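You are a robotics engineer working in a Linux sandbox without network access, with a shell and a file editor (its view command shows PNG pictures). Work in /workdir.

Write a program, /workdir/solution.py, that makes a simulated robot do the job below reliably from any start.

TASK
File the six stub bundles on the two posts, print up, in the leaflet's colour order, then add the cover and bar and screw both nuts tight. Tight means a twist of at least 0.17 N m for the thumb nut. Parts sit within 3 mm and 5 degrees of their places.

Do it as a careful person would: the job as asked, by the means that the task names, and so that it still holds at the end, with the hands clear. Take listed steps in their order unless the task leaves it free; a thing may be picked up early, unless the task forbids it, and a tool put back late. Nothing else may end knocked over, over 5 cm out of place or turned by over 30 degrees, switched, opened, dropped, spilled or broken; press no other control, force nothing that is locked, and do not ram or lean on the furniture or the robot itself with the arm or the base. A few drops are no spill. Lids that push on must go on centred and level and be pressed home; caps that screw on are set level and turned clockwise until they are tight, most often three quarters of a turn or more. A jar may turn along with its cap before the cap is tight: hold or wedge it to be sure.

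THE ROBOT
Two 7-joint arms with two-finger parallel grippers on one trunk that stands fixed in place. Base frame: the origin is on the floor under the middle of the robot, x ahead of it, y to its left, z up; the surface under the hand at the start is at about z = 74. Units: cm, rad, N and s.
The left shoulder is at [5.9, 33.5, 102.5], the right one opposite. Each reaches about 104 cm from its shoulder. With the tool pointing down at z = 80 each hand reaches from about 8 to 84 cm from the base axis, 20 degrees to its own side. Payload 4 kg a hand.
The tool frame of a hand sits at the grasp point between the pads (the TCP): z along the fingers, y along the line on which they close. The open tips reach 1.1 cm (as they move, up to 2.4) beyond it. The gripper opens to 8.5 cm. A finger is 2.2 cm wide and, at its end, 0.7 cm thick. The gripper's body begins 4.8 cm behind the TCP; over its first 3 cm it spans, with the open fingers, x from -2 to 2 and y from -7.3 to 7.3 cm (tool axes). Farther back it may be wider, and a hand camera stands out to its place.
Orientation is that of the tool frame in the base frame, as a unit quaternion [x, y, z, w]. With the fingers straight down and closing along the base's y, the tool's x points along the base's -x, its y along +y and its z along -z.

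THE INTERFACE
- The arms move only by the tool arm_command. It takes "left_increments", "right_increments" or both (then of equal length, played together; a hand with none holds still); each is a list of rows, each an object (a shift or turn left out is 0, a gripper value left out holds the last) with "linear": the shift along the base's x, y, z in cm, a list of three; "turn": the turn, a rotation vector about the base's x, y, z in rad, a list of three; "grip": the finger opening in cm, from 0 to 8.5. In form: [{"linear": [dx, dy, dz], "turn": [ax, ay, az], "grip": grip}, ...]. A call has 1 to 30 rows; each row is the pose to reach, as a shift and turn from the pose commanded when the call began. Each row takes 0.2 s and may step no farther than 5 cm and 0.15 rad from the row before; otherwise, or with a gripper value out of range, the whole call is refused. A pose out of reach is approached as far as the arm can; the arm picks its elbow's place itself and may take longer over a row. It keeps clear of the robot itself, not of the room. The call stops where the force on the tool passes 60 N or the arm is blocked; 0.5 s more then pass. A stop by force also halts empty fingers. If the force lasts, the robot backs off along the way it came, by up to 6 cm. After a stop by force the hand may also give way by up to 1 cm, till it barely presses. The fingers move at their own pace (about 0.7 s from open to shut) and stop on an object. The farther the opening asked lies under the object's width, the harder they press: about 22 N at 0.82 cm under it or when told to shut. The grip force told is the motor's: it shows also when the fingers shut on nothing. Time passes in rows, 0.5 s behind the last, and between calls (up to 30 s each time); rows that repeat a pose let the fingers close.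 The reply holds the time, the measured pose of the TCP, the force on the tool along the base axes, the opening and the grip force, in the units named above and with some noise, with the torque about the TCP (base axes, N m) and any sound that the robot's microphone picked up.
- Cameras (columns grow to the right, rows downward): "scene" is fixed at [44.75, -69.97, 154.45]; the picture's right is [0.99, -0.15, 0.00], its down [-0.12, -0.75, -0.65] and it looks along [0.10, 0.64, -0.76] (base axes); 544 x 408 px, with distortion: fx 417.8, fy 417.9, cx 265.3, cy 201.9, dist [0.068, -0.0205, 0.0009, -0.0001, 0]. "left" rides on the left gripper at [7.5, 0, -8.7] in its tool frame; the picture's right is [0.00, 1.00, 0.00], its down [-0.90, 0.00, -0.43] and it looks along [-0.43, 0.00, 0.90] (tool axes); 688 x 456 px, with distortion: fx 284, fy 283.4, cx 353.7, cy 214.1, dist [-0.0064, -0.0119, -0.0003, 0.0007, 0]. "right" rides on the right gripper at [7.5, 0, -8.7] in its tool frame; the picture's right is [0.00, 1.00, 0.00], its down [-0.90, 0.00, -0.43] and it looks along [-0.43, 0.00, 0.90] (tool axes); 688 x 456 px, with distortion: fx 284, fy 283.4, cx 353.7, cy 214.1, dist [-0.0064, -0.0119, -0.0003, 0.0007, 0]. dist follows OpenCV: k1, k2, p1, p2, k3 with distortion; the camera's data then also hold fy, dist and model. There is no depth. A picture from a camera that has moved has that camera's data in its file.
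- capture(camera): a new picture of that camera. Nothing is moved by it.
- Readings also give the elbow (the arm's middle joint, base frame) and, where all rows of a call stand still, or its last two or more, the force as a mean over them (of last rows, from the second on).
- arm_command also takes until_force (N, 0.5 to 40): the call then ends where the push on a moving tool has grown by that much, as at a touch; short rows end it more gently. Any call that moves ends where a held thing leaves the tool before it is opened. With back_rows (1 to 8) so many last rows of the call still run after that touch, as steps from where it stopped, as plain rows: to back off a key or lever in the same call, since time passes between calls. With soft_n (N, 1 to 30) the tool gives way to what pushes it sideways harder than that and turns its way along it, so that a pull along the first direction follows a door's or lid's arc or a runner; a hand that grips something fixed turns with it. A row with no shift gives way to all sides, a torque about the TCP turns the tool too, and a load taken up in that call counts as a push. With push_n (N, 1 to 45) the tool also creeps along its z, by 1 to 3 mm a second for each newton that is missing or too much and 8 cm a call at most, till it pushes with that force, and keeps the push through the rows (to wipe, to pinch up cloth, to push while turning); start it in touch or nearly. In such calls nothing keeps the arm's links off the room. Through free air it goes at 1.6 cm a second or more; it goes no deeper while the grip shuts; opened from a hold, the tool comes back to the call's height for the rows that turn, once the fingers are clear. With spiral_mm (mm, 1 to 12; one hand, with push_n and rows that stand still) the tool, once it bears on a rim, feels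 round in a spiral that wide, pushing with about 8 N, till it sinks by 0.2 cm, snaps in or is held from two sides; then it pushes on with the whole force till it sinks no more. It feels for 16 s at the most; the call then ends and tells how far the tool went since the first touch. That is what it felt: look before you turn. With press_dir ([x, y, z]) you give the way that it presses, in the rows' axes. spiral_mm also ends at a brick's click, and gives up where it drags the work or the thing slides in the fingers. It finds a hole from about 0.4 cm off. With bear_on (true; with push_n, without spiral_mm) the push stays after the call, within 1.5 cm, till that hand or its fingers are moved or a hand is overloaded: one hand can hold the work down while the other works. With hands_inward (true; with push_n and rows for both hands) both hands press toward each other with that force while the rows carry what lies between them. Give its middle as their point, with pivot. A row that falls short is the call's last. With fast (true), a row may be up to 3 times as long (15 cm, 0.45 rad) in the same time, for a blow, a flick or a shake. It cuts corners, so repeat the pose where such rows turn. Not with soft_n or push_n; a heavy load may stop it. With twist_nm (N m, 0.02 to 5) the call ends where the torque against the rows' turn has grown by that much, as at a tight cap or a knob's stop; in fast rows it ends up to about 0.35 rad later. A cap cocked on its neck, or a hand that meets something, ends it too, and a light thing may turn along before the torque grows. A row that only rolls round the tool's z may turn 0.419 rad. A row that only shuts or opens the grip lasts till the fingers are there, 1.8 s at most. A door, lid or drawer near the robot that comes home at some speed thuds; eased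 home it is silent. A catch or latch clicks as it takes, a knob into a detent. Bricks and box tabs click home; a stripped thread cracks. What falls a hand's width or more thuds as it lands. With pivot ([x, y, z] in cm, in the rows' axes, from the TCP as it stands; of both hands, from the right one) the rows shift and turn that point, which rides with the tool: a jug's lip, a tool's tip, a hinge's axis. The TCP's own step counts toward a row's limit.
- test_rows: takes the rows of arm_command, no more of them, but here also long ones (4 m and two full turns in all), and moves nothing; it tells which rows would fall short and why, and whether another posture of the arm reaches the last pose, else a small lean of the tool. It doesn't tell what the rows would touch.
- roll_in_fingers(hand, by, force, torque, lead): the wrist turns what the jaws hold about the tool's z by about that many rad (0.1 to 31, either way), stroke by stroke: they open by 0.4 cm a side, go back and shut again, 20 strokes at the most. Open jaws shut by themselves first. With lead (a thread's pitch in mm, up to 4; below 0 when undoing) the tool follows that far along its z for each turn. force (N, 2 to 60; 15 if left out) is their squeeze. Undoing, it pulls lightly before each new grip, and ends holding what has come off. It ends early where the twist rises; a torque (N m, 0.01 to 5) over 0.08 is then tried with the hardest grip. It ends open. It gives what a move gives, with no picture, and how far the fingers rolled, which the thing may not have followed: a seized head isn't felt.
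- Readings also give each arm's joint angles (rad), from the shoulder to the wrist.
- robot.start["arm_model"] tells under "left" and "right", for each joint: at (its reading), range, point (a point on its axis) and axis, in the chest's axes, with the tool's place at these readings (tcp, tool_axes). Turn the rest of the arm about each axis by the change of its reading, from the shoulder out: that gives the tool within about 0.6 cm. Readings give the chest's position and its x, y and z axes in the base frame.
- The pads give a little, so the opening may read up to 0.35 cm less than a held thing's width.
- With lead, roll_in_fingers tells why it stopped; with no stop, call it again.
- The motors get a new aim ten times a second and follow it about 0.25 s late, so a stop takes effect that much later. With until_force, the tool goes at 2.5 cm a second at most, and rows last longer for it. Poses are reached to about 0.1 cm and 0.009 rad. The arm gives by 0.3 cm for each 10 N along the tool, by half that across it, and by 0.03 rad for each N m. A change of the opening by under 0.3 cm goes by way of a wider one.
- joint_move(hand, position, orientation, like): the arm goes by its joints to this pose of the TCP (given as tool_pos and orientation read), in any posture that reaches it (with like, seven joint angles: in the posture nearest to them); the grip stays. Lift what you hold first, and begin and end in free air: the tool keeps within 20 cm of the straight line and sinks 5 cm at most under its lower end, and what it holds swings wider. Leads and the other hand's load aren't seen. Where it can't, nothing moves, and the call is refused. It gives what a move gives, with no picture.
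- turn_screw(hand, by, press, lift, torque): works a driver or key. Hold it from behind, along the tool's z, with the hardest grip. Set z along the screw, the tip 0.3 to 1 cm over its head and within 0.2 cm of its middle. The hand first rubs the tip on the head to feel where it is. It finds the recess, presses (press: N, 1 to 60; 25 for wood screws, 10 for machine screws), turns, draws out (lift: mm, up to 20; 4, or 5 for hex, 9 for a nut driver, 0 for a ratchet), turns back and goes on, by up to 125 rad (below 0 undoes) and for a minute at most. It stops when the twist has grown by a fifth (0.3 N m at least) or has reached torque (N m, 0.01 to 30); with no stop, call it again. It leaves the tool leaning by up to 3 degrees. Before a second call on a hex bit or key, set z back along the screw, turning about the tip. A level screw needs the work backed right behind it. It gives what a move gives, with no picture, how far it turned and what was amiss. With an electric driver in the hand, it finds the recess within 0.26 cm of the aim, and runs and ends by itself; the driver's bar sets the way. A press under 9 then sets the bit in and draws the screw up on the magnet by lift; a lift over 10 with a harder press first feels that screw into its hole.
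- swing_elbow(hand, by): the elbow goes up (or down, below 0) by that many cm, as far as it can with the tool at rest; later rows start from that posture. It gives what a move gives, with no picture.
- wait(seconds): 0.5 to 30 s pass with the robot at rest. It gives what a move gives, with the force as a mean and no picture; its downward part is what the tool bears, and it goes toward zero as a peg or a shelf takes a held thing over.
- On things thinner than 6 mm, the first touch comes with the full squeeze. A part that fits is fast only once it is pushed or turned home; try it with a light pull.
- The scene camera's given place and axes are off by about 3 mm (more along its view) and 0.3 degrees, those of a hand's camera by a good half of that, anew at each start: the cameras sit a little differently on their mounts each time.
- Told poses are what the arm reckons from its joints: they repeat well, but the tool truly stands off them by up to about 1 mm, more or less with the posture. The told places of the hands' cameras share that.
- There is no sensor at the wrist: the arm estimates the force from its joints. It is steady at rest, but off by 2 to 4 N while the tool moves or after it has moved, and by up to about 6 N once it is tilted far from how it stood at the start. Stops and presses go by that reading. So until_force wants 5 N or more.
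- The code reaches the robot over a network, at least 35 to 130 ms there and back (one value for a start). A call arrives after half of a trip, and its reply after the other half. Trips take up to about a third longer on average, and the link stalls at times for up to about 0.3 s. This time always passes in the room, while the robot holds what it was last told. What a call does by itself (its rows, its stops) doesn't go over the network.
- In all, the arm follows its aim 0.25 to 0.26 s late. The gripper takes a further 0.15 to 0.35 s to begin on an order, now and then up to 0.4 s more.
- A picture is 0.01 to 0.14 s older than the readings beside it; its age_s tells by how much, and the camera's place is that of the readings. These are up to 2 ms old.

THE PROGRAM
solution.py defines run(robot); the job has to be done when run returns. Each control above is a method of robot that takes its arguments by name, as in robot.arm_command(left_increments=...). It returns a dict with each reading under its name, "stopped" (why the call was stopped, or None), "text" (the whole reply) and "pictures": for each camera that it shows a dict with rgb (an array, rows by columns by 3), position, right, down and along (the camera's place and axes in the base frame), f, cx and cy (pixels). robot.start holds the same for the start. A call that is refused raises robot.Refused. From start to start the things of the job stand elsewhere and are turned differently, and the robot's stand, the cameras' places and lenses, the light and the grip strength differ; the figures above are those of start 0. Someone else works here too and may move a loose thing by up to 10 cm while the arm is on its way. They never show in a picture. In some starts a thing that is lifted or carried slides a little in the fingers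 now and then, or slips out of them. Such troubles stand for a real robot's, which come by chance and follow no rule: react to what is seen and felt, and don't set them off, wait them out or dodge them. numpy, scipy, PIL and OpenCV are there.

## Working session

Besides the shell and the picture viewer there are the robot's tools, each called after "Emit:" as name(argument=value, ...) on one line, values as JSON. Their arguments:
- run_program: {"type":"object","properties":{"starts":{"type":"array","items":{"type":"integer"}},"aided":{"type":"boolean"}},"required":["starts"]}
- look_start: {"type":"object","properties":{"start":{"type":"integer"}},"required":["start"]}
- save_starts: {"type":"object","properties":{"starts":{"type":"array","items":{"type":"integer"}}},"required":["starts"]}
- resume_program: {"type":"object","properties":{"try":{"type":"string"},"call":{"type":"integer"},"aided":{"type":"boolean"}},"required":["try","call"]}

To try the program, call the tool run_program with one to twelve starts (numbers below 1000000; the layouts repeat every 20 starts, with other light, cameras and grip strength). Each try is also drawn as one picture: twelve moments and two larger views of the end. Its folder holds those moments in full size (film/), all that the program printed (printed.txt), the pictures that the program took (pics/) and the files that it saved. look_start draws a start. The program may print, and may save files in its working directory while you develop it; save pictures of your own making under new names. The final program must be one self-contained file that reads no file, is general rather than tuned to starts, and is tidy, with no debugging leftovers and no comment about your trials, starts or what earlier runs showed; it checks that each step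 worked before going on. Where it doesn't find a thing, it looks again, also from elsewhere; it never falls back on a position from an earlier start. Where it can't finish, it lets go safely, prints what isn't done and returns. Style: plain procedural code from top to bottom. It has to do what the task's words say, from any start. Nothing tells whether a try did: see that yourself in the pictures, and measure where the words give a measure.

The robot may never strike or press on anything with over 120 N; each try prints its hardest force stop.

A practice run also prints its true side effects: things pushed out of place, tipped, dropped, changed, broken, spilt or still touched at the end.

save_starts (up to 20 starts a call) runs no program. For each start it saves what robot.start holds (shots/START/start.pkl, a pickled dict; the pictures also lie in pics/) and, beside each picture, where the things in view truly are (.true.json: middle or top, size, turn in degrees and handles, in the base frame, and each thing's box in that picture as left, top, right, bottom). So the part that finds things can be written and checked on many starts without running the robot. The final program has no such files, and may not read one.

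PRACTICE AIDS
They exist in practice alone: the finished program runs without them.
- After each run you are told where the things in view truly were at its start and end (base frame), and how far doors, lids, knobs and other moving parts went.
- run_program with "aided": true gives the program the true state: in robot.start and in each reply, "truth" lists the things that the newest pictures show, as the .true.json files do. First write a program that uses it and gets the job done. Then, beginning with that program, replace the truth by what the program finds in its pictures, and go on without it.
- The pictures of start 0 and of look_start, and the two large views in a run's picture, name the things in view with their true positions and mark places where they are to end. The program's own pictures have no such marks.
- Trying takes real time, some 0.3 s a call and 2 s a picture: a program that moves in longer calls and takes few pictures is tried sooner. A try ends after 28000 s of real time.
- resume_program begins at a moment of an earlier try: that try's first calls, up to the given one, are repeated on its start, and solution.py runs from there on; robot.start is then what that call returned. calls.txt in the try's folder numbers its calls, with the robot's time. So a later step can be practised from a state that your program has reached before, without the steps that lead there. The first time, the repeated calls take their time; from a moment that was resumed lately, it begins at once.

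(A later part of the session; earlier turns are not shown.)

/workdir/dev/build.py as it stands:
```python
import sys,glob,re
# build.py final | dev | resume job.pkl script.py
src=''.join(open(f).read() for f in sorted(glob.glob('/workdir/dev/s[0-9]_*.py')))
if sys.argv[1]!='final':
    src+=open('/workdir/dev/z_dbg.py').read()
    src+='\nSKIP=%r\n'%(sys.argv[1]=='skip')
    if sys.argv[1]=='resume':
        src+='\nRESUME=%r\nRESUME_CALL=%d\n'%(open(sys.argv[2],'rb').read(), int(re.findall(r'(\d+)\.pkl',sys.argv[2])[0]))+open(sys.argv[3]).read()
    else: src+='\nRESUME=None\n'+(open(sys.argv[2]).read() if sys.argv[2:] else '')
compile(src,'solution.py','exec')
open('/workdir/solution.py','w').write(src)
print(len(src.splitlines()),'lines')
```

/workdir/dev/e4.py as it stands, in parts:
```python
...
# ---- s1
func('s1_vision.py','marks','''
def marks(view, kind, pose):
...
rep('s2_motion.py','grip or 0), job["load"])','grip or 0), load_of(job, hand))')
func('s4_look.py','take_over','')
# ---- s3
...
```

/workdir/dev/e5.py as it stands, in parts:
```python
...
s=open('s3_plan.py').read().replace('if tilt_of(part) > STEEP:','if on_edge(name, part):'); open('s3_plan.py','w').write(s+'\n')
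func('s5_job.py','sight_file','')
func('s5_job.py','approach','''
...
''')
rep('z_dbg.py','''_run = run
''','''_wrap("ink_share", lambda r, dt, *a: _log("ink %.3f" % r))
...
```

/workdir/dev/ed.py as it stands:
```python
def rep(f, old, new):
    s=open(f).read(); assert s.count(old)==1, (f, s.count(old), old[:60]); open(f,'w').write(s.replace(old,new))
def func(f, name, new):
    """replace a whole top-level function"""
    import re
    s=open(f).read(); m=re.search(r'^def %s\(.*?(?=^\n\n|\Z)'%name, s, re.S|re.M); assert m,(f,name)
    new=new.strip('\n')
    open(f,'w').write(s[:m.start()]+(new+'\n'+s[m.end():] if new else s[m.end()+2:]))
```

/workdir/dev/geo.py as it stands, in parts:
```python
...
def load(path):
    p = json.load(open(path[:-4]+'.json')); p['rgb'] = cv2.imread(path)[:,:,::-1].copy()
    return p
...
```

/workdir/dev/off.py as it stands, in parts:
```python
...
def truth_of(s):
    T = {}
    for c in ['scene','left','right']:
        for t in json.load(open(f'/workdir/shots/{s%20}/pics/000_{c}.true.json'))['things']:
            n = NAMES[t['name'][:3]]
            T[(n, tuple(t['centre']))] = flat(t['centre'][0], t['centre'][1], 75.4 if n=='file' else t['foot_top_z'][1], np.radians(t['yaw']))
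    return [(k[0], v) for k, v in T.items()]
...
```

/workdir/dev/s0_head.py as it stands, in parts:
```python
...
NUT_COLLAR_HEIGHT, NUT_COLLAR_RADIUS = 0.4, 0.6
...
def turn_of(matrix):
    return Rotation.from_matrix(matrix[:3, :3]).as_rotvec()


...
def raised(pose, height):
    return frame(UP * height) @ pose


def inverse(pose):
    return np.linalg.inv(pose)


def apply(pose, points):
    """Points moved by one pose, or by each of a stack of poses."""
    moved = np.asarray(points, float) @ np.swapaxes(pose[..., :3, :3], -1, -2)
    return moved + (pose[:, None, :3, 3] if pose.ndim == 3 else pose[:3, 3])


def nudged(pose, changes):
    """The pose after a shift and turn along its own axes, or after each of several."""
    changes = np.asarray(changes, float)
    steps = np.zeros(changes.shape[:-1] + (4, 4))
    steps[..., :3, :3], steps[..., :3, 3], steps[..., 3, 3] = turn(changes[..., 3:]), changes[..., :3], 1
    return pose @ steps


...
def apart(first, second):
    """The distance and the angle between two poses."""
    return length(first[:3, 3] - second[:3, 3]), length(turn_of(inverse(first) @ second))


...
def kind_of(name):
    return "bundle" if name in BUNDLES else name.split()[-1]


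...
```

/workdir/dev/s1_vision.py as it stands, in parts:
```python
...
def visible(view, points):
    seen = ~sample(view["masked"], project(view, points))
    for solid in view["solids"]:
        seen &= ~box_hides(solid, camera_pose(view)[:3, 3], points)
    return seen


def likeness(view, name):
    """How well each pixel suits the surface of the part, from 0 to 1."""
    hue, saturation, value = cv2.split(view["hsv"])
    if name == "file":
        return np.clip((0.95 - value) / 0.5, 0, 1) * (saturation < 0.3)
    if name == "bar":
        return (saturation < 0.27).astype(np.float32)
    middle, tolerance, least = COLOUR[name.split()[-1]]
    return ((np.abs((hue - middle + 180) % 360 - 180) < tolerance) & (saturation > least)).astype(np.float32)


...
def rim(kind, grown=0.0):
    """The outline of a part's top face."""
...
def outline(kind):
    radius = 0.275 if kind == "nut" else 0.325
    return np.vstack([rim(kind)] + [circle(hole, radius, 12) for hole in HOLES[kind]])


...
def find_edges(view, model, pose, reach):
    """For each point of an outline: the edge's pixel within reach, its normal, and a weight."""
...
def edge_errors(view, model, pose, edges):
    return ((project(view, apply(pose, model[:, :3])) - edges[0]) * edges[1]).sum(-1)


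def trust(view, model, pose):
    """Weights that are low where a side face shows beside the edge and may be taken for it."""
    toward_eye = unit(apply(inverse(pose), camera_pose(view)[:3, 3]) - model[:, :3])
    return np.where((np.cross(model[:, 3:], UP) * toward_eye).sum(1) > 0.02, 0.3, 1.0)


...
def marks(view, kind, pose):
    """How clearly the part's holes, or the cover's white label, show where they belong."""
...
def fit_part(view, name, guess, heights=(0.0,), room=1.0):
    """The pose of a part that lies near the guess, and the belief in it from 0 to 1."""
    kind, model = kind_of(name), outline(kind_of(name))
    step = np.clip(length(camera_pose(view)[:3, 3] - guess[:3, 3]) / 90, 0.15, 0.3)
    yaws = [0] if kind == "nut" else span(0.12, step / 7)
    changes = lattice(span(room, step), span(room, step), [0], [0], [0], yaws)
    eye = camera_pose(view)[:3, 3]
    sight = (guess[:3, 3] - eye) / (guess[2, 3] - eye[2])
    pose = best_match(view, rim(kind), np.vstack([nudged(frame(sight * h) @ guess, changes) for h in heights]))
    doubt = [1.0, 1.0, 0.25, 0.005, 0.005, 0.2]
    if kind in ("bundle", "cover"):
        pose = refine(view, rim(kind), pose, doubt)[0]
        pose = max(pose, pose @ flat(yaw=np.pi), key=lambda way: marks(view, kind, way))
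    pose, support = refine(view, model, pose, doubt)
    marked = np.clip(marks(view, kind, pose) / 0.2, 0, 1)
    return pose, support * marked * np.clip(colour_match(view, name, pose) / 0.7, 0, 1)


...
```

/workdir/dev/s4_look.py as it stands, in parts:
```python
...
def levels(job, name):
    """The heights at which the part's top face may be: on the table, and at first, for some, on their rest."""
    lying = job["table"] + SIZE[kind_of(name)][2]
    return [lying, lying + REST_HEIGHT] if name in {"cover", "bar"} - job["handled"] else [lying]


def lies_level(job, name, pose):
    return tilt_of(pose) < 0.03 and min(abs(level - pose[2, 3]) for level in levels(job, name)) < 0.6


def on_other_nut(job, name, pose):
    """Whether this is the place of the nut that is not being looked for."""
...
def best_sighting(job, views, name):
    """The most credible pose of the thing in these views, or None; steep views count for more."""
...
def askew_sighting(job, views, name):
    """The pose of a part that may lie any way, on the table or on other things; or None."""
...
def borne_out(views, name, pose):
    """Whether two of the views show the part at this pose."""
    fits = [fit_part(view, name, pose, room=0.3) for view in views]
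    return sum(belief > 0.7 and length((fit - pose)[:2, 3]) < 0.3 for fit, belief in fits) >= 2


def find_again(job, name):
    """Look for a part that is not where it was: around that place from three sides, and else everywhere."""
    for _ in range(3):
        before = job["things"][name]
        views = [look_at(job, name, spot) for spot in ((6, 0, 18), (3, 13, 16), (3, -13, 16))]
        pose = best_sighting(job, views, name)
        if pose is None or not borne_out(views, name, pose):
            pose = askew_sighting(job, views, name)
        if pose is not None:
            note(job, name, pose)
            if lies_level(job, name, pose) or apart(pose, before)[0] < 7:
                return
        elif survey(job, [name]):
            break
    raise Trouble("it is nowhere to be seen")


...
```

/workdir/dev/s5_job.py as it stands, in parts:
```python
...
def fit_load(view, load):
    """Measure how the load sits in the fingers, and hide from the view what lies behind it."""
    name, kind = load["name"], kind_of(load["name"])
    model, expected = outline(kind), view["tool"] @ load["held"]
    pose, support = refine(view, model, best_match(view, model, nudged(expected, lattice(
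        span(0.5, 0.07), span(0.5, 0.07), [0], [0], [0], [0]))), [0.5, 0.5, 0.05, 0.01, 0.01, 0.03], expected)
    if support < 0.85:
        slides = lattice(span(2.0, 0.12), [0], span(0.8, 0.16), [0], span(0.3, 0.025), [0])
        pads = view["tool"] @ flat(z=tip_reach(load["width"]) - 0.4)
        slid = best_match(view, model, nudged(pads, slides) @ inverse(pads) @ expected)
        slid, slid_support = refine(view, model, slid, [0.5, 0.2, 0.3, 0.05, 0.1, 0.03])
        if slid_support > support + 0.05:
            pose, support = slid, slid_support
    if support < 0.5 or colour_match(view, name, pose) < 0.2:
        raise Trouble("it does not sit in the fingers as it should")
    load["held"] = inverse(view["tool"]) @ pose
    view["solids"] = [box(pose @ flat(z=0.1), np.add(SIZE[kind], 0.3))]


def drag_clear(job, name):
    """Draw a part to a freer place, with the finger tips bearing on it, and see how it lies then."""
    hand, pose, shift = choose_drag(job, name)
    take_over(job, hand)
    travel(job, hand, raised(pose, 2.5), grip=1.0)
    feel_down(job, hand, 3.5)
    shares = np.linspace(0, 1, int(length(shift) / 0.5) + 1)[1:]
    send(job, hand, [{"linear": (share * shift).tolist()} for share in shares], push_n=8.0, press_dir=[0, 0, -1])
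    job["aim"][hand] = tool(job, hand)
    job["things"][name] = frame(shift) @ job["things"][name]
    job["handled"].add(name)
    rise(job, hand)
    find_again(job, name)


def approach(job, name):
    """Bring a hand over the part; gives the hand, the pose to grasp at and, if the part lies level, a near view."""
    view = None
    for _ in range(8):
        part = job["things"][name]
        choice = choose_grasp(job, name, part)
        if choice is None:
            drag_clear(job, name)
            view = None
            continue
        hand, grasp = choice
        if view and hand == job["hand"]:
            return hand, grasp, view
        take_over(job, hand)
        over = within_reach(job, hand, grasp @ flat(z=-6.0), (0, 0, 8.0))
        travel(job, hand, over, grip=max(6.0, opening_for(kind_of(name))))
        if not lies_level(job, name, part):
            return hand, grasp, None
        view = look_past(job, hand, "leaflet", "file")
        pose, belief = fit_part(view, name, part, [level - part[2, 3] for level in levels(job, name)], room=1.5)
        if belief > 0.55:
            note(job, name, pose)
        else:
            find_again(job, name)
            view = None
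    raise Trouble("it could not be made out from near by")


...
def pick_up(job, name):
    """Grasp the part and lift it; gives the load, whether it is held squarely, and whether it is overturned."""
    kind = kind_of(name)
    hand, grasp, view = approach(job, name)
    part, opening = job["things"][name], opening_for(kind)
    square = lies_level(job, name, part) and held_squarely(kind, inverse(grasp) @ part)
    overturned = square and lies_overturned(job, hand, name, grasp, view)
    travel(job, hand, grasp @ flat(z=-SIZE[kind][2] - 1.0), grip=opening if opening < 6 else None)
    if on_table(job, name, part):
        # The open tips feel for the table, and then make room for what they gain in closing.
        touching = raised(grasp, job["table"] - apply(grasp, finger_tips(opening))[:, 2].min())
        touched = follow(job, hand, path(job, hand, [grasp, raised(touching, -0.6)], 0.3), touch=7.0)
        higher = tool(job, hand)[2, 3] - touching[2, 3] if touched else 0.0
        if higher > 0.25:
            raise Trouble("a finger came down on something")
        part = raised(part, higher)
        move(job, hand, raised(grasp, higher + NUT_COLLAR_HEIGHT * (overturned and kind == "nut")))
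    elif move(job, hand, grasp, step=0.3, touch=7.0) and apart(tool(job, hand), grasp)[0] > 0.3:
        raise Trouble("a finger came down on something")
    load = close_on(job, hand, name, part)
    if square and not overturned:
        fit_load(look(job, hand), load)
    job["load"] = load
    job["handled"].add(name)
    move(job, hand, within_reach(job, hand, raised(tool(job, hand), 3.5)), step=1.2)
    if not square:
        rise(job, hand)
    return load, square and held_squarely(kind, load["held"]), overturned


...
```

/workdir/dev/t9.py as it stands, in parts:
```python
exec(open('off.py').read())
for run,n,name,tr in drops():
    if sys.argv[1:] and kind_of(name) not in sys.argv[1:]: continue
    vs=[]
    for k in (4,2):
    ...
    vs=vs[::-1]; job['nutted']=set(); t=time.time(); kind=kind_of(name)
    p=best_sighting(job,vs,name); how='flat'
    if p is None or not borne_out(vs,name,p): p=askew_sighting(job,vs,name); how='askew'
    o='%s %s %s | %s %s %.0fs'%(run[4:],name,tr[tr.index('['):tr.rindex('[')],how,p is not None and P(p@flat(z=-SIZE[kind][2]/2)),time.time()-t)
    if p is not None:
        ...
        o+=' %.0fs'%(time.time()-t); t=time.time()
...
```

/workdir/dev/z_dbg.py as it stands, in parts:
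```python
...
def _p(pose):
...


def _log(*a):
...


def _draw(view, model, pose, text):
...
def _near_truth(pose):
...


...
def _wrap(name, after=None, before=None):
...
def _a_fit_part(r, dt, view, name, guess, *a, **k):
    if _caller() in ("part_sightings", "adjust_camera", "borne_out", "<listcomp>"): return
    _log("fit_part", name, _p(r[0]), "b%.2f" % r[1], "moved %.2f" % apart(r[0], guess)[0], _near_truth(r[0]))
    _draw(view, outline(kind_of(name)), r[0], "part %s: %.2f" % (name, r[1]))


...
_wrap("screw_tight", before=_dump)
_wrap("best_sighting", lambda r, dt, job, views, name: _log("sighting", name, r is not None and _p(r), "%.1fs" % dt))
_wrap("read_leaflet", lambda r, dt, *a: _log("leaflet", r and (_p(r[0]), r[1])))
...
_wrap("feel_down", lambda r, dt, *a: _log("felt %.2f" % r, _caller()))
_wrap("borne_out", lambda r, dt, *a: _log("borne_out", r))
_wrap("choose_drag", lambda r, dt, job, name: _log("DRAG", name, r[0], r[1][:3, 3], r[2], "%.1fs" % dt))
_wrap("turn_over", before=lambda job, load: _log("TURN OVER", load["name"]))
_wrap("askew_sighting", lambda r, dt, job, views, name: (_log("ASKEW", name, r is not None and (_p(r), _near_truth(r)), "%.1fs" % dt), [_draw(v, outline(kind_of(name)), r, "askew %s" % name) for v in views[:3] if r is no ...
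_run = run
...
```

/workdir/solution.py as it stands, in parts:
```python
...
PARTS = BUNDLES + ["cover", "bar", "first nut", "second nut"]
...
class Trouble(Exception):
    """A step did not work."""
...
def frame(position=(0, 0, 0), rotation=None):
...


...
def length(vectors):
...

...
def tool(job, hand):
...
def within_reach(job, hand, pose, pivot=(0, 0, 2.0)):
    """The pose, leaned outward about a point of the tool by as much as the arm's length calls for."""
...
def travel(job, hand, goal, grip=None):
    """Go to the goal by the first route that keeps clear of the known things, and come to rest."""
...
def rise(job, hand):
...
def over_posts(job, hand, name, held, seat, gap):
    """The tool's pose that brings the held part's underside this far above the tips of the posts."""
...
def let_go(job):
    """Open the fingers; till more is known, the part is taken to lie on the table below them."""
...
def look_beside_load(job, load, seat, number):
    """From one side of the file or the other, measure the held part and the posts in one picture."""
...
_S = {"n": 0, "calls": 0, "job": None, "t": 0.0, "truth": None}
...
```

```bash
cd /workdir/dev; cat > e6.py <<'E'
from ed import *
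func('s1_vision.py','refine','''
def refine(views, model, start, doubt, expected=None):
    """The pose that fits the edges in the views, and the share of the outline that bears it out.

    doubt tells how far each of the six coordinates may be from the expected pose.
    """
    expected = start if expected is None else expected
    offset = inverse(expected) @ start
    change, stiffness = np.r_[offset[:3, 3], turn_of(offset)], np.diag(1 / np.square(doubt))
    trusted = np.hstack([trust(view, model, start) for view in views])
    for reach in (4.0, 2.5, 1.5):
        found = [find_edges(view, model, nudged(expected, change), reach) for view in views]
        strength = np.hstack([edges[2] for edges in found])
        for _ in range(4):
            poses = nudged(expected, change + np.eye(7, 6, -1) * 1e-4)
            errors = np.hstack([edge_errors(view, model, poses, edges) for view, edges in zip(views, found)])
            slopes, errors = (errors[1:] - errors[0]) / 1e-4, errors[0]
            weight = strength * trusted / (1 + (errors / (0.3 * reach)) ** 2)
            change = change - np.linalg.solve((slopes * weight) @ slopes.T + stiffness,
                                              (slopes * weight) @ errors + stiffness @ change)
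    pose = nudged(expected, change)
    seen = sum(visible(view, apply(pose, model[:, :3])).sum() for view in views)
    return pose, ((np.abs(errors) < 1.0) & (strength > 0.15)).sum() / max(seen, 0.45 * len(errors))
''')
for f in ('s1_vision.py','s5_job.py'):
    s=open(f).read().replace('refine(view,','refine([view],'); open(f,'w').write(s)
rep('s1_vision.py','''    return ((np.abs((hue - middle + 180) % 360 - 180) < tolerance) & (saturation > least)).astype(np.float32)
''','''    glare = kind_of(name) == "nut" and view["rgb"][..., :2].min(2) > 238
    return ((np.abs((hue - middle + 180) % 360 - 180) < tolerance) & (saturation > least) | glare).astype(np.float32)
''')
rep('s1_vision.py','''    marked = np.clip(marks(view, kind, pose) / 0.2, 0, 1)
''','''    mouths = [pose, raised(pose, NUT_COLLAR_HEIGHT)] if kind == "nut" else [pose]
    marked = np.clip(max(marks(view, kind, mouth) for mouth in mouths) / 0.2, 0, 1)
''')
func('s4_look.py','borne_out','''
def sighting_from_around(job, views, name):
    """The pose of the part, be it level or askew, that several near views agree on; or None."""
    fits = [(None, 0.0)]
    for sighting, belief in ((best_sighting, 0.6), (askew_sighting, 0.7)):
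        guess = sighting(job, views, name)
        if guess is not None:
            fits += [(guess, belief), refine(views, rim(kind_of(name)), guess, [1.0, 1.0, 1.0, 0.15, 0.15, 0.2])]
            if fits[-1][1] > 0.93:
                break
    return max(fits, key=lambda fit: fit[1])[0]
''')
rep('s4_look.py','''        pose = best_sighting(job, views, name)
        if pose is None or not borne_out(views, name, pose):
            pose = askew_sighting(job, views, name)
''','''        pose = sighting_from_around(job, views, name)
''')
func('s4_look.py','lies_level','''
def lies_level(job, name, pose):
    heights = apply(pose, rim(kind_of(name))[:, :3])[:, 2]
    return np.ptp(heights) < 0.35 and min(abs(level - pose[2, 3]) for level in levels(job, name)) < 0.6
''')
rep('s5_job.py','''    view = None
    for _ in range(8):''','''    view, hidden = None, False
    for _ in range(8):''')
rep('s5_job.py','''        if not lies_level(job, name, part):
''','''        if hidden or not lies_level(job, name, part):
''')
rep('s5_job.py','''            find_again(job, name)
            view = None
    raise''','''            find_again(job, name)
            view, hidden = None, apart(job["things"][name], part)[0] < 0.5
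    raise''')
rep('s5_job.py','''    square = lies_level(job, name, part) and''','''    square = bool(view) and lies_level(job, name, part) and''')
rep('s5_job.py','''gives the hand, the pose to grasp at and, if the part lies level, a near view."""''','''gives the hand, the pose to grasp at, and the near view if it showed the part."""''')
rep('z_dbg.py','''_wrap("borne_out", lambda r, dt, *a: _log("borne_out", r))
''','''_wrap("sighting_from_around", lambda r, dt, job, views, name: (_log("AROUND", name, r is not None and (_p(r), _near_truth(r))), [_draw(v, rim(kind_of(name)), r, "around %s" % name) for v in views if r is not None]))
''')
rep('z_dbg.py',''', [_draw(v, outline(kind_of(name)), r, "askew %s" % name) for v in views[:3] if r is not None]))''',''',))''')
rep('z_dbg.py','''(_p(r), _near_truth(r)), "%.1fs" % dt)''','''_p(r), "%.1fs" % dt)''')
rep('t9.py','''    p=best_sighting(job,vs,name); how='flat'
    if p is None or not borne_out(vs,name,p): p=askew_sighting(job,vs,name); how='askew'
''','''    p=sighting_from_around(job,vs,name); how=p is not None and lies_level(job,name,p)
''')
E
python e6.py; python t9.py bundle cover | cut -c1-150 > ../tmp/a.txt & python t9.py nut bar | cut -c1-150; wait; cat ../tmp/a.txt; bash t4.sh
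```

```text
start0 bar [56.8, 4.3, 74.8] -93.0 90  | False (44.95 5.86 76.46 y-160.9 t89.5) 20s 9s NO DRAG
start0 first nut [58.9, 5.1, 74.7] -148.0 0  | True (58.89 5.30 74.83 y0.0 t2.3) 0s grasp lean [ 0. -0.] slant [  0.   0. 150.] shift 0.0 0s drag [ 2.
start16 bar [57.0, -6.1, 74.2] -24.0 180  | True (56.88 -5.90 74.10 y154.8 t1.8) 11s grasp lean [ 6. 20.] slant [ 3. 21. -1.] shift -0.0 1s drag [ 7.7
start16 first nut [59.9, -22.0, 74.7] -163.0 0  | True (59.94 -22.01 74.67 y1.5 t1.3) 0s grasp lean [ 0. -0.] slant [  0.   0. 180.] shift 0.0 0s drag
start7 bar [59.0, 7.4, 74.5] -174.0 165  | False (58.90 7.32 74.39 y5.6 t9.5) 2s grasp lean [7. 3.] slant [  5.  -3. 180.] shift -0.0 7s drag [-10.63 
start7 first nut [45.9, -19.6, 74.7] 38.0 180  | True (45.88 -19.75 74.40 y-3.6 t0.7) 0s grasp lean [ 0. -0.] slant [  0.   0. 120.] shift -0.0 0s dra
start13 bar [71.4, 10.3, 75.5] -110.0 13  | False (71.24 10.30 75.54 y70.0 t12.8) 2s grasp lean [-14.   8.] slant [  -5.   -3. -180.] shift -0.0 0s dr
start13 first nut [62.6, -17.4, 74.7] -85.0 0  | True (62.50 -17.44 74.70 y5.2 t1.1) 0s grasp lean [ 0. -0.] slant [ -0.  -0. -90.] shift -0.0 0s drag
start19 bar [60.9, 3.8, 76.4] -89.0 23  | False (60.98 3.65 76.47 y90.7 t23.5) 9s grasp lean [-23.  -0.] slant [  0.  -0. 180.] shift -0.0 0s drag [-3
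start19 second nut [64.6, -21.5, 74.7] -53.0 180  | True (64.55 -21.42 74.29 y-1.0 t0.4) 0s grasp lean [ 0. -0.] slant [  0.   0. 180.] shift -0.0 0s 
start0 green [44.7, -5.2, 74.4] -160.0 180  | True (44.60 -4.95 74.47 y20.4 t0.3) 0s 3s drag [-0.78 -2.9 ] 0s
start0 pink [57.3, -6.2, 75.4] 8.0 10  | False (57.29 -5.99 75.44 y8.0 t8.9) 0s grasp lean [-8.  3.] slant [  0.   0. 180.] shift 0.0 0s drag [8.69 2.
start0 purple [44.4, 9.6, 75.2] 19.0 16  | False (44.30 9.62 75.24 y19.1 t16.2) 0s grasp lean [-24.  10.] slant [ 27.  -5. 177.] shift -0.2 28s drag [
start0 cover [64.2, 17.9, 74.1] -118.0 0  | True (64.09 17.98 74.13 y-117.5 t0.7) 0s grasp lean [ 0. -0.] slant [ 0.  0. -0.] shift 0.0 0s drag [-1.5 
start16 green [40.9, -11.0, 76.9] 172.0 18  | False (40.74 -11.10 76.82 y-7.4 t17.8) 0s grasp lean [-10. -15.] slant [  0.  -0. 180.] shift 0.0 0s dra
start16 pink [60.1, -34.2, 75.6] -152.0 8  | False (60.05 -34.28 75.65 y27.6 t9.2) 0s grasp lean [-6.  7.] slant [ -0.   0. 180.] shift -0.0 0s drag [
start16 purple [53.7, -17.8, 75.3] -125.0 17  | False (53.73 -17.83 75.19 y-124.6 t17.5) 0s 21s drag [ 2.6 -1.5] 0s
start16 cover [60.1, 3.9, 74.1] -93.0 0  | True (59.98 3.98 73.99 y-93.3 t0.7) 0s grasp lean [ 0. -0.] slant [  0.   0. 180.] shift 0.0 0s drag [-1.5 
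start7 green [69.5, -7.7, 75.3] 79.0 10  | False (69.55 -7.78 75.43 y78.4 t9.1) 0s grasp lean [2. 8.] slant [ -5.  -0. 180.] shift 0.0 0s drag [ 2.85 
start7 pink [62.2, -18.1, 75.7] -5.0 10  | False (62.27 -18.25 75.68 y-5.2 t9.5) 0s grasp lean [-6.  7.] slant [  0.  -0. 180.] shift 4.4 0s drag [-3.
start7 purple [54.2, -10.0, 76.8] 9.0 19  | False (54.35 -10.14 76.90 y8.4 t19.0) 0s grasp lean [  3. -19.] slant [ -0.   0. 180.] shift 0.0 0s drag [
start7 cover [60.1, 16.1, 74.1] -98.0 0  | True (59.91 15.95 74.13 y-98.3 t0.5) 0s grasp lean [ 0. -0.] slant [  0.   0. 180.] shift 0.0 0s drag [-1.5
start13 green [69.1, -4.5, 75.3] -143.0 8  | False (69.08 -4.63 75.27 y-142.7 t7.9) 0s grasp lean [3. 7.] slant [ 0. -0.  0.] shift 0.0 0s drag [ 2.  
start13 pink [66.0, -26.8, 75.1] -95.0 14  | False (65.75 -26.77 75.13 y-94.7 t7.6) 0s grasp lean [3. 7.] slant [ 0. -3. -0.] shift -0.0 0s drag [4. 0
start13 cover [62.2, 25.9, 74.1] -83.0 0  | True (62.02 25.91 74.09 y-82.7 t0.5) 0s grasp lean [ 0. -0.] slant [  0.   0. 180.] shift 0.0 0s drag [-1.
start19 green [66.9, -7.5, 75.6] 87.0 25  | False (66.81 -7.33 75.61 y87.4 t25.2) 0s 8s drag [ 3.46 -2.  ] 0s
start19 cover [47.9, 18.1, 74.1] -92.0 0  | True (47.97 18.01 74.15 y-91.6 t0.2) 0s grasp lean [ 0. -0.] slant [  0.   0. 180.] shift 0.0 0s drag [2.1
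0 blu:R yel:R(p3 r0 s0 b0.8) ora:R gre:L pin:L pur:R cov:L(p3 r0 s0 b0.4) bar:L(p0 r13 s0 b0.6)L fir:L(p6 r0 s0 b1.1)L sec:L 1s
1 blu:R(p-6 r0 s0 b0.8)R yel:R ora:R gre:LR pin:R pur:R cov:L(p0 r-1 s0 b0.8)R bar:L(p0 r-5 s0 b0.4)R fir:R sec:R(p-3 r0 s0 b1.1) 3s
2 blu:RR yel:LR ora:R gre:LR pin:R pur:R cov:L(p6 r-3 s-4 b0.2)R bar:L(p0 r-18 s0 b0.4)R fir:R sec:R 4s
3 blu:R yel:L ora:R gre:L pin:L pur:L cov:L bar:L fir:L sec:R 0s
4 blu:R yel:R ora:R gre:R pin:R pur:R cov:L(p0 r-1 s0 b0.8)R bar:L(p0 r-10 s0 b0.8)R fir:R sec:R 1s
5 blu:R yel:LR ora:R gre:LR pin:R pur:R cov:L(p0 r-1 s0 b0.8)R bar:L(p3 r-10 s0 b0.8)R fir:R sec:R(p3 r0 s0 b1.1) 3s
6 blu:R yel:R ora:R gre:L pin:L pur:R cov:L bar:L(p0 r-8 s0 b0.8)L fir:L sec:L 1s
7 blu:R yel:R ora:R gre:L pin:L pur:L cov:L bar:L(p0 r-3 s0 b0.4) fir:L sec:R 0s
8 blu:R yel:R ora:R(p-3 r0 s0 b0.8) gre:R pin:R pur:R cov:L(p-3 r0 s0 b0.4)~0.5 bar:L(p0 r10 s0 b0.8)R fir:R(p6 r0 s0 b1.0)R sec:R 1s
9 blu:R yel:R ora:R gre:LR pin:R pur:R cov:R(p34 r0 s0 b0.6)R bar:R(p41 r5 s0 b0.6)R fir:R sec:R 4s
10 blu:R yel:LR ora:R gre:LR pin:R pur:R cov:L(p0 r-1 s0 b0.8)R bar:L(p0 r-5 s0 b0.4)R fir:L(p6 r0 s0 b1.0)R sec:R(p3 r0 s0 b1.1) 5s
11 blu:R yel:R ora:R gre:L(p3 r0 s0 b0.8)R pin:LR pur:R cov:L(p0 r-1 s0 b0.8)R bar:L(p0 r-12 s0 b0.8)R fir:R sec:R 3s
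12 blu:R yel:R ora:R gre:L(p3 r0 s0 b0.8)L pin:L pur:L cov:L bar:L(p0 r-6 s0 b0.8)L fir:R sec:R 2s
13 blu:R yel:L ora:R gre:L pin:L pur:L cov:L bar:L(p0 r-5 s0 b0.4)L fir:L(p3 r0 s0 b1.2) sec:R 1s
14 blu:R yel:FAIL none ora:R gre:L pin:L pur:R cov:L bar:L fir:R sec:R 0s
15 blu:L yel:L ora:RL gre:L pin:L pur:L cov:L bar:L(p0 r6 s0 b0.8)L fir:L sec:RL(p-3 r0 s0 b1.2) 4s
16 blu:R yel:R ora:R gre:L pin:L pur:R cov:L bar:L(p0 r-1 s0 b0.4) fir:R sec:R 0s
17 blu:R yel:L ora:L gre:L pin:L pur:L cov:L bar:L(p0 r-1 s0 b0.4) fir:R sec:L 0s
18 blu:R yel:R ora:R gre:R pin:R pur:R cov:R(p24 r0 s0 b0.7)R bar:R(p30 r6 s0 b0.6)R fir:R sec:R 2s
19 blu:R yel:L(p17 r0 s0 b0.7)L ora:R gre:L pin:R(p10 r3 s0 b0.4)R pur:R cov:L bar:L fir:L sec:R 2s
```

```bash
cd /workdir/dev; python - <<'E'
exec(open('off.py').read())
L={}
for s in range(20):
    p=[p for n,p in truth_of(s) if n=='file'][0]; L[s]=(float(p[0,3]),float(p[1,3]))
open('x3.py','w').write('''

FILES = %r
DROP_LAYOUTS = (0, 3, 7, 13, 16, 17)
DROP_PARTS = PARTS
DROP_COUNT = 1
_dropped = {}
def _layout(job):
    if "layout" not in _S:
        _S["layout"] = min(FILES, key=lambda s: length(job["things"]["file"][:2, 3] - FILES[s]))
        _S["rng"] = np.random.default_rng(int(abs(job["correction"]["left"][0]) * 1e6))
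    return _S["layout"]
_find_posts = find_posts
def find_posts(job, load, seat):
    name, hand = load["name"], load["hand"]
    if _layout(job) not in DROP_LAYOUTS or name not in DROP_PARTS or _dropped.get(name, 0) >= DROP_COUNT:
        return _find_posts(job, load, seat)
    _dropped[name] = _dropped.get(name, 0) + 1
    rng = _S["rng"]; mode = rng.choice(["beside", "over", "on", "near", "here"], p=[0.25, 0.25, 0.1, 0.3, 0.1])
    if mode == "beside": look_beside_load(job, load, seat, 0)
    elif mode == "on": _find_posts(job, load, seat)
    elif mode == "here":
        rise(job, hand); travel(job, hand, within_reach(job, hand, frame([*rng.normal(0, 3, 2), 0]) @ tool(job, hand)))
    else:
        goal = frame([*rng.normal(0, 1.5 if mode == "over" else 4.5, 2), 0]) @ over_posts(job, hand, name, load["held"], seat, 1.6)
        travel(job, hand, within_reach(job, hand, goal))
    let_go(job)
    _log("DROPPED", name, mode)
    raise Trouble("dropped on purpose")
''' % L)
E
cat > show.sh <<'E'
# show.sh RUN : compact log
grep -v '^    \. ' /workdir/runs/$1/printed.txt | grep -v -E 'fit_load|fit_file|fit_part|\] grasp |sighting|=====|ink 0\.[123]|ink 0\.0[5-9]|leaflet|calibration|lies_at|feel_table|\] table|ASKEW' | sed "s/'time_s': [0-9.]*, //; s/the twist at the wrist rose to the torque asked for/TORQUE/; s/^ *//" | cut -c1-170
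echo "pokes:" $(awk '/=== add_part/{if(n!="")printf "%s:%d ",n,c; n=$5;c=0} /find_posts [lr] .*touch/{c++} END{print n":"c}' /workdir/runs/$1/printed.txt)
echo "slides:" $(awk '/=== add_part/{if(n!="")printf "%s:%d ",n,c; n=$5;c=0} /slide_down [lr] /{c++} END{print n":"c}' /workdir/runs/$1/printed.txt)
E
python build.py dev x3.py; python -m pyflakes ../solution.py 2>&1 | head
```

```text
1863 lines
python3.13: No module named pyflakes
```

Emit:
run_program(starts=[119,114,101,105,110,115,100,103,107,113,116,117], aided=true)

```text
start 119: the program ran to its end; ended at 649 s after 283 calls; force stops 0; side effects: none; picture: runs/010_start119/film.png
truly, at the start (base frame, cm): two-post bill file middle [61.4, -8.2, 78.4], turned -93.0 degrees; blue stub bundle middle [62.5, -43.4, 74.4], turned 82.0 degrees; yellow stub bundle middle [82.0, 25.3, 74.4], turned 55.0 degrees; orange stub bundle middle [61.4, -29.1, 74.4], turned -4.0 degrees; green stub bundle middle [49.9, 34.6, 74.4], turned 88.0 degrees; pink stub bundle middle [78.5, -12.4, 74.4], turned -90.0 degrees; purple stub bundle middle [44.3, -2.0, 74.4], turned 71.0 degrees; red file cover middle [59.0, 20.0, 75.3], turned -92.0 degrees; clamp bar middle [66.1, 19.8, 75.4], turned -92.0 degrees; thumb nut middle [63.3, 6.3, 74.7], turned 26.0 degrees; thumb nut middle [40.2, -34.7, 74.7], turned 123.0 degrees; cover rest middle [61.8, 19.9, 74.6], turned -92.0 degrees
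truly, at the end (base frame, cm): two-post bill file middle [61.4, -8.1, 78.4], turned -93.0 degrees; blue stub bundle middle [61.5, -8.2, 75.8], turned -93.0 degrees; yellow stub bundle middle [61.4, -8.2, 76.7], turned -93.0 degrees; orange stub bundle middle [61.5, -8.2, 77.6], turned -93.0 degrees; green stub bundle middle [61.5, -8.2, 78.5], turned -92.0 degrees; pink stub bundle middle [61.5, -8.2, 79.4], turned -92.0 degrees; purple stub bundle middle [61.4, -8.1, 80.3], turned -93.0 degrees; red file cover middle [61.5, -8.1, 80.9], turned -93.0 degrees; clamp bar middle [63.0, -8.1, 81.3], turned -93.0 degrees; thumb nut middle [63.2, -4.7, 82.2], turned -99.0 degrees; thumb nut middle [62.9, -11.7, 82.7], turned 155.0 degrees
l_down r [63.2, -4.69, 85.35] w1.03 g0 F[0.4, 1.2, 1.5] Tz0.02 q7=-0.04 629.3s stopped in row 8 (right hand): touch; the commanded pose now lies on the row's line, as far along as the tool got 
[263 629s] felt 82.95 screw_down
    . 264 screw_down>rise r [63.24, -4.71, 86.69] w1.03 g0 F[-0.1, 1.3, -1.3] Tz-0.14 q7=-0.04 630.4s  
[264 630s] =========== add_part 1
    . 265 screw_down>travel r [62.86, -11.73, 89.11] w6.05 g0 F[-0.1, 2.5, 0.0] Tz-0.08 q7=-0.03 632.1s  
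[266 632s] fit_file (61.40 -8.09 75.44 y-92.9 t0.0) b0.50 moved 0.06 TRUE two-po [61.4, -8.1] top82.8 y-93.0 t0
tightening: the file is not where it was
    . 267 look_at>travel r [58.64, -9.3, 88.48] w8.51 g0 F[0.6, 1.2, -0.1] Tz0.01 q7=-0.08 633.8s  
[268 634s] sighting file (61.45 -8.07 75.44 y-93.1 t0.0) 0.2s
    . 269 screw_down>travel r [62.82, -11.69, 89.08] w6.05 g0 F[-0.8, 1.3, 0.4] Tz-0.08 q7=-0.03 635.5s  
[270 636s] fit_file (61.41 -8.09 75.44 y-93.0 t0.0) b0.50 moved 0.06 TRUE two-po [61.4, -8.1] top82.8 y-93.0 t0
tightening: the file is not where it was
    . 271 look_at>travel r [58.7, -9.18, 88.55] w8.51 g0 F[2.1, 1.7, 0.8] Tz0.11 q7=-0.07 637.0s  
[272 637s] sighting file (61.41 -8.02 75.44 y-93.0 t0.0) 0.4s
    . 273 screw_down>travel r [62.84, -11.62, 89.0] w6.05 g0 F[0.5, 1.6, 0.3] Tz0.09 q7=-0.03 638.9s  
[274 639s] fit_file (61.42 -8.06 75.43 y-92.8 t0.0) b0.51 moved 0.07 TRUE two-po [61.4, -8.1] top82.8 y-93.0 t0
tightening: the file is not where it was
    . 275 look_at>travel r [58.62, -9.13, 88.53] w8.51 g0 F[1.5, 1.4, -0.3] Tz-0.11 q7=-0.07 640.4s  
[276 640s] sighting file (61.43 -8.00 75.44 y-93.0 t0.0) 0.3s
    . 277 screw_down>travel r [62.88, -11.64, 89.05] w6.05 g0 F[0.8, 1.2, -0.1] Tz-0.08 q7=-0.04 642.1s  
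[278 642s] fit_file (61.43 -8.06 75.43 y-93.0 t0.0) b0.51 moved 0.08 TRUE two-po [61.4, -8.1] top82.8 y-93.0 t0
tightening: the file is not where it was
    . 279 look_at>travel r [58.63, -9.13, 88.49] w8.51 g0 F[1.6, 0.3, 0.0] Tz-0.03 q7=-0.07 643.6s  
[280 644s] sighting file (61.43 -7.98 75.43 y-92.9 t0.0) 0.4s
    . 281 screw_down>travel r [62.86, -11.52, 89.1] w6.05 g0 F[0.3, 1.3, 0.5] Tz-0.07 q7=-0.04 645.5s  
[282 646s] fit_file (61.39 -8.08 75.43 y-93.0 t0.0) b0.47 moved 0.11 TRUE two-po [61.4, -8.1] top82.8 y-93.0 t0
tightening: the file is not where it was
Stopped: a nut did not come tight. Not on the file: nothing. Nuts not tight: 1.
    . 283 park>travel r [35.99, -49.02, 102.49] w6.05 g0 F[0.6, 2.2, -0.4] Tz-0.11 q7=0.01 648.8s  
[283 649s] END

start 114: the program ran to its end; ended at 54 s after 30 calls; force stops 0; side effects: none; picture: runs/010_start114/film.png
truly, at the start (base frame, cm): two-post bill file middle [60.8, -1.9, 78.4], turned -159.0 degrees; blue stub bundle middle [47.0, -28.2, 74.4], turned 169.0 degrees; yellow stub bundle middle [80.3, 1.5, 74.4], turned -92.0 degrees; orange stub bundle middle [78.0, -26.1, 74.4], turned 88.0 degrees; green stub bundle middle [48.9, 25.7, 74.4], turned 129.0 degrees; pink stub bundle middle [72.1, 42.1, 74.4], turned 17.0 degrees; purple stub bundle middle [65.4, -18.5, 74.4], turned 51.0 degrees; red file cover middle [66.5, 19.5, 75.3], turned -88.0 degrees; clamp bar middle [73.6, 19.8, 75.4], turned -88.0 degrees; thumb nut middle [66.2, -34.3, 74.7], turned -7.0 degrees; thumb nut middle [68.7, -29.4, 74.7], turned -137.0 degrees
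truly, at the end (base frame, cm): two-post bill file middle [60.8, -1.9, 78.4], turned -159.0 degrees; blue stub bundle middle [47.0, -28.2, 74.4], turned 169.0 degrees; yellow stub bundle middle [80.3, 1.5, 74.4], turned -92.0 degrees; orange stub bundle middle [78.0, -26.1, 74.4], turned 88.0 degrees; green stub bundle middle [39.5, 28.3, 74.4], turned 129.0 degrees; pink stub bundle middle [72.1, 42.1, 74.4], turned 17.0 degrees; purple stub bundle middle [65.4, -18.5, 74.4], turned 51.0 degrees; red file cover middle [66.5, 19.5, 75.3], turned -88.0 degrees; clamp bar middle [73.6, 19.8, 75.4], turned -88.0 degrees; thumb nut middle [66.2, -34.3, 74.7], turned -7.0 degrees; thumb nut middle [68.7, -29.4, 74.7], turned -137.0 degrees
.05, 108.02] w8.53 g0 F[-1.0, 0.1, -1.2] Tz-0.06 q7=2.42 10.9s  
    . 8 survey>travel r [52.03, -37.98, 105.97] w8.53 g0 F[-0.6, 0.6, -1.0] Tz-0.18 q7=2.46 13.2s  
    . 10 park>travel r [35.98, -49.02, 102.46] w8.53 g0 F[-1.5, -0.9, -1.1] Tz0.01 q7=2.34 15.1s  
    . 11 survey>travel l [64.09, 13.94, 103.98] w8.53 g0 F[0.4, -1.5, 1.9] Tz-0.07 q7=2.54 18.0s  
    . 13 survey>travel l [40.98, 14.0, 107.99] w8.53 g0 F[0.4, 0.1, -1.5] Tz0.00 q7=2.48 20.1s  
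    . 15 survey>travel l [51.98, 38.02, 106.02] w8.53 g0 F[1.4, -0.8, 1.4] Tz0.04 q7=2.53 22.4s  
[16 22s] sighting file (60.34 -2.36 75.40 y-158.7 t0.0) 2.2s
[16 22s] sighting blue (46.81 -28.18 74.88 y168.7 t0.1) 0.2s
[16 22s] sighting green (48.54 25.54 74.82 y128.6 t0.0) 0.2s
[16 22s] sighting orange (78.12 -26.27 74.67 y88.1 t0.1) 1.0s
[16 22s] sighting pink (71.69 42.03 74.81 y17.2 t0.1) 0.2s
[16 22s] sighting purple (65.15 -18.53 74.78 y50.8 t0.0) 0.4s
[16 22s] sighting yellow (79.94 1.54 74.88 y-91.4 t0.0) 0.5s
[16 22s] sighting cover (66.13 19.46 75.58 y-88.0 t0.0) 0.3s
[16 22s] sighting bar (73.31 19.65 75.67 y92.2 t0.0) 4.5s
[16 22s] sighting first nut (65.88 -34.57 75.40 y0.0 t0.0) 0.9s
[16 22s] sighting second nut (68.40 -29.72 75.39 y-0.0 t0.0) 0.9s
    . 17 feel_table>travel l [56.01, 35.95, 77.82] w4.05 g0 F[0.5, -1.5, -0.3] Tz0.07 q7=2.37 36.0s  
    . 18 feel_table>feel_down l [56.02, 35.94, 76.23] w4.05 g0 F[-0.1, 0.2, 2.0] Tz0.05 q7=2.36 38.7s stopped in row 11 (left hand): touch; the commanded pose now lies on the row's line, as far along as the tool got 
[18 39s] felt 74.02 feel_table
    . 19 feel_table>rise l [56.02, 35.97, 86.63] w4.05 g0 F[1.2, -2.6, 1.6] Tz0.01 q7=2.40 40.0s  
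[19 40s] table 74.0196628036209
    . 20 calibrate>travel l [42.13, 28.61, 86.92] w8.53 g0 F[0.1, -0.6, 1.8] Tz0.05 q7=1.64 41.8s  
    . 22 calibrate>travel l [57.91, 28.58, 95.35] w8.53 g0 F[0.5, 0.1, 0.5] Tz0.03 q7=1.54 43.5s  
    . 24 calibrate>travel l [52.49, 24.82, 86.88] w8.53 g0 F[0.8, -0.4, 2.2] Tz0.01 q7=0.17 46.6s  
    . 26 calibrate>travel l [55.66, 18.79, 95.41] w8.53 g0 F[2.5, -0.5, 0.4] Tz-0.03 q7=-1.21 49.7s  
    . 28 calibrate>travel l [41.49, 26.27, 86.97] w8.53 g0 F[2.5, -1.2, -1.0] Tz0.02 q7=-1.11 51.6s  
Stopped: too few bundles were seen to adjust the camera. Not on the file: blue, green, orange, pink, purple, yellow, cover, bar, first nut, second nut. Nuts not tight: 2.
    . 30 park>travel l [35.96, 49.01, 102.51] w8.53 g0 F[1.0, -1.3, -1.9] Tz0.03 q7=-0.95 54.1s  
[30 54s] END

start 101: the program ran to its end; ended at 1012 s after 386 calls; force stops 0; side effects: none; picture: runs/010_start101/film.png
truly, at the start (base frame, cm): two-post bill file middle [72.0, -9.6, 78.4], turned 168.0 degrees; blue stub bundle middle [34.5, -34.0, 74.4], turned 37.0 degrees; yellow stub bundle middle [56.9, 11.9, 74.4], turned -86.0 degrees; orange stub bundle middle [68.5, -23.9, 74.4], turned -33.0 degrees; green stub bundle middle [59.9, 32.3, 74.4], turned -66.0 degrees; pink stub bundle middle [43.4, 12.4, 74.4], turned -75.0 degrees; purple stub bundle middle [46.0, -9.2, 74.4], turned -161.0 degrees; red file cover middle [71.6, 15.8, 75.3], turned -96.0 degrees; clamp bar middle [78.6, 15.0, 75.4], turned -96.0 degrees; thumb nut middle [57.8, -39.6, 74.7], turned 72.0 degrees; thumb nut middle [69.6, -37.8, 74.7], turned -121.0 degrees; cover rest middle [74.4, 15.5, 74.6], turned -96.0 degrees
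truly, at the end (base frame, cm): two-post bill file middle [72.0, -9.7, 78.4], turned 168.0 degrees; blue stub bundle middle [72.1, -9.6, 75.8], turned 168.0 degrees; yellow stub bundle middle [72.0, -9.6, 76.7], turned 168.0 degrees; orange stub bundle middle [72.0, -9.6, 77.6], turned 168.0 degrees; green stub bundle middle [72.0, -9.6, 78.5], turned 169.0 degrees; pink stub bundle middle [71.9, -9.6, 79.4], turned 169.0 degrees; purple stub bundle middle [71.9, -9.6, 80.3], turned 169.0 degrees; red file cover middle [71.9, -9.6, 80.9], turned 168.0 degrees; clamp bar middle [71.7, -11.2, 81.3], turned 169.0 degrees; thumb nut middle [68.2, -10.5, 82.2], turned -114.0 degrees; thumb nut middle [75.1, -11.9, 82.2], turned 36.0 degrees
0 F[-1.0, 0.5, 0.8] Tz-0.03 q7=-0.01 965.3s  
    . 371 screw_tight>screw_down r [74.95, -12.0, 84.27] w3.53 g0 F[-1.0, -0.2, 1.5] Tz-0.03 q7=-0.09 977.2s the twist at the wrist rose to the torque asked for 
       {'stopped': 'the twist at the wrist rose to the torque asked for', 'time_s': 977.2, 'fingers rolled': 0.035, 'strokes': 2} [0.17, -0.17, -0.03]
    . 372 screw_tight>screw_down r [74.91, -12.01, 86.46] w3.53 g0 F[-0.6, 0.0, 1.9] Tz-0.09 q7=-0.01 978.1s  
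    . 373 screw_down>set_grip r [74.91, -12.0, 86.5] w1.05 g0 F[-0.8, 0.0, 1.5] Tz-0.08 q7=-0.01 979.5s  
    . 374 screw_down>feel_down r [74.9, -12.0, 85.33] w1.05 g0 F[-2.1, -0.2, 6.6] Tz0.10 q7=-0.01 981.7s  
[374 982s] felt 82.92 screw_down
    . 375 screw_down>rise r [74.87, -11.99, 86.14] w1.05 g0 F[0.1, 0.5, 1.0] Tz-0.07 q7=-0.01 982.6s  
[375 983s] =========== add_part 1
    . 376 screw_down>travel r [68.16, -10.54, 89.05] w6.01 g0 F[0.4, -0.1, 1.3] Tz-0.11 q7=-0.02 984.4s  
[377 984s] fit_file (71.98 -9.69 75.36 y168.2 t0.0) b0.72 moved 0.11 TRUE two-po [72.0, -9.7] top82.8 y168.0 t0
    . 378 screw_down>travel r [68.19, -10.53, 86.74] w3.80 g0 F[-0.9, 0.5, 3.0] Tz-0.10 q7=-0.02 986.0s  
    . 379 screw_tight>screw_down r [68.32, -10.5, 84.26] w3.80 g0 F[-1.8, 0.3, 2.0] Tz-0.01 q7=-0.02 988.0s  
    . 380 screw_down>centre_on r [68.18, -10.52, 84.34] w3.80 g0 F[-2.0, 0.7, 1.0] Tz-0.07 q7=-0.02 989.0s  
    . 381 screw_tight>screw_down r [68.13, -10.52, 84.31] w3.72 g0 F[-0.4, -1.0, 1.2] Tz0.01 q7=-0.39 1002.3s the twist at the wrist rose to the torque asked for 
       {'stopped': 'the twist at the wrist rose to the torque asked for', 'time_s': 1002.3, 'fingers rolled': 0.384, 'strokes': 2} [0.16, -0.12, 0.01]
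    . 382 screw_tight>screw_down r [68.25, -10.58, 86.5] w3.72 g0 F[-0.6, 1.2, 0.1] Tz-0.06 q7=-0.02 1003.5s  
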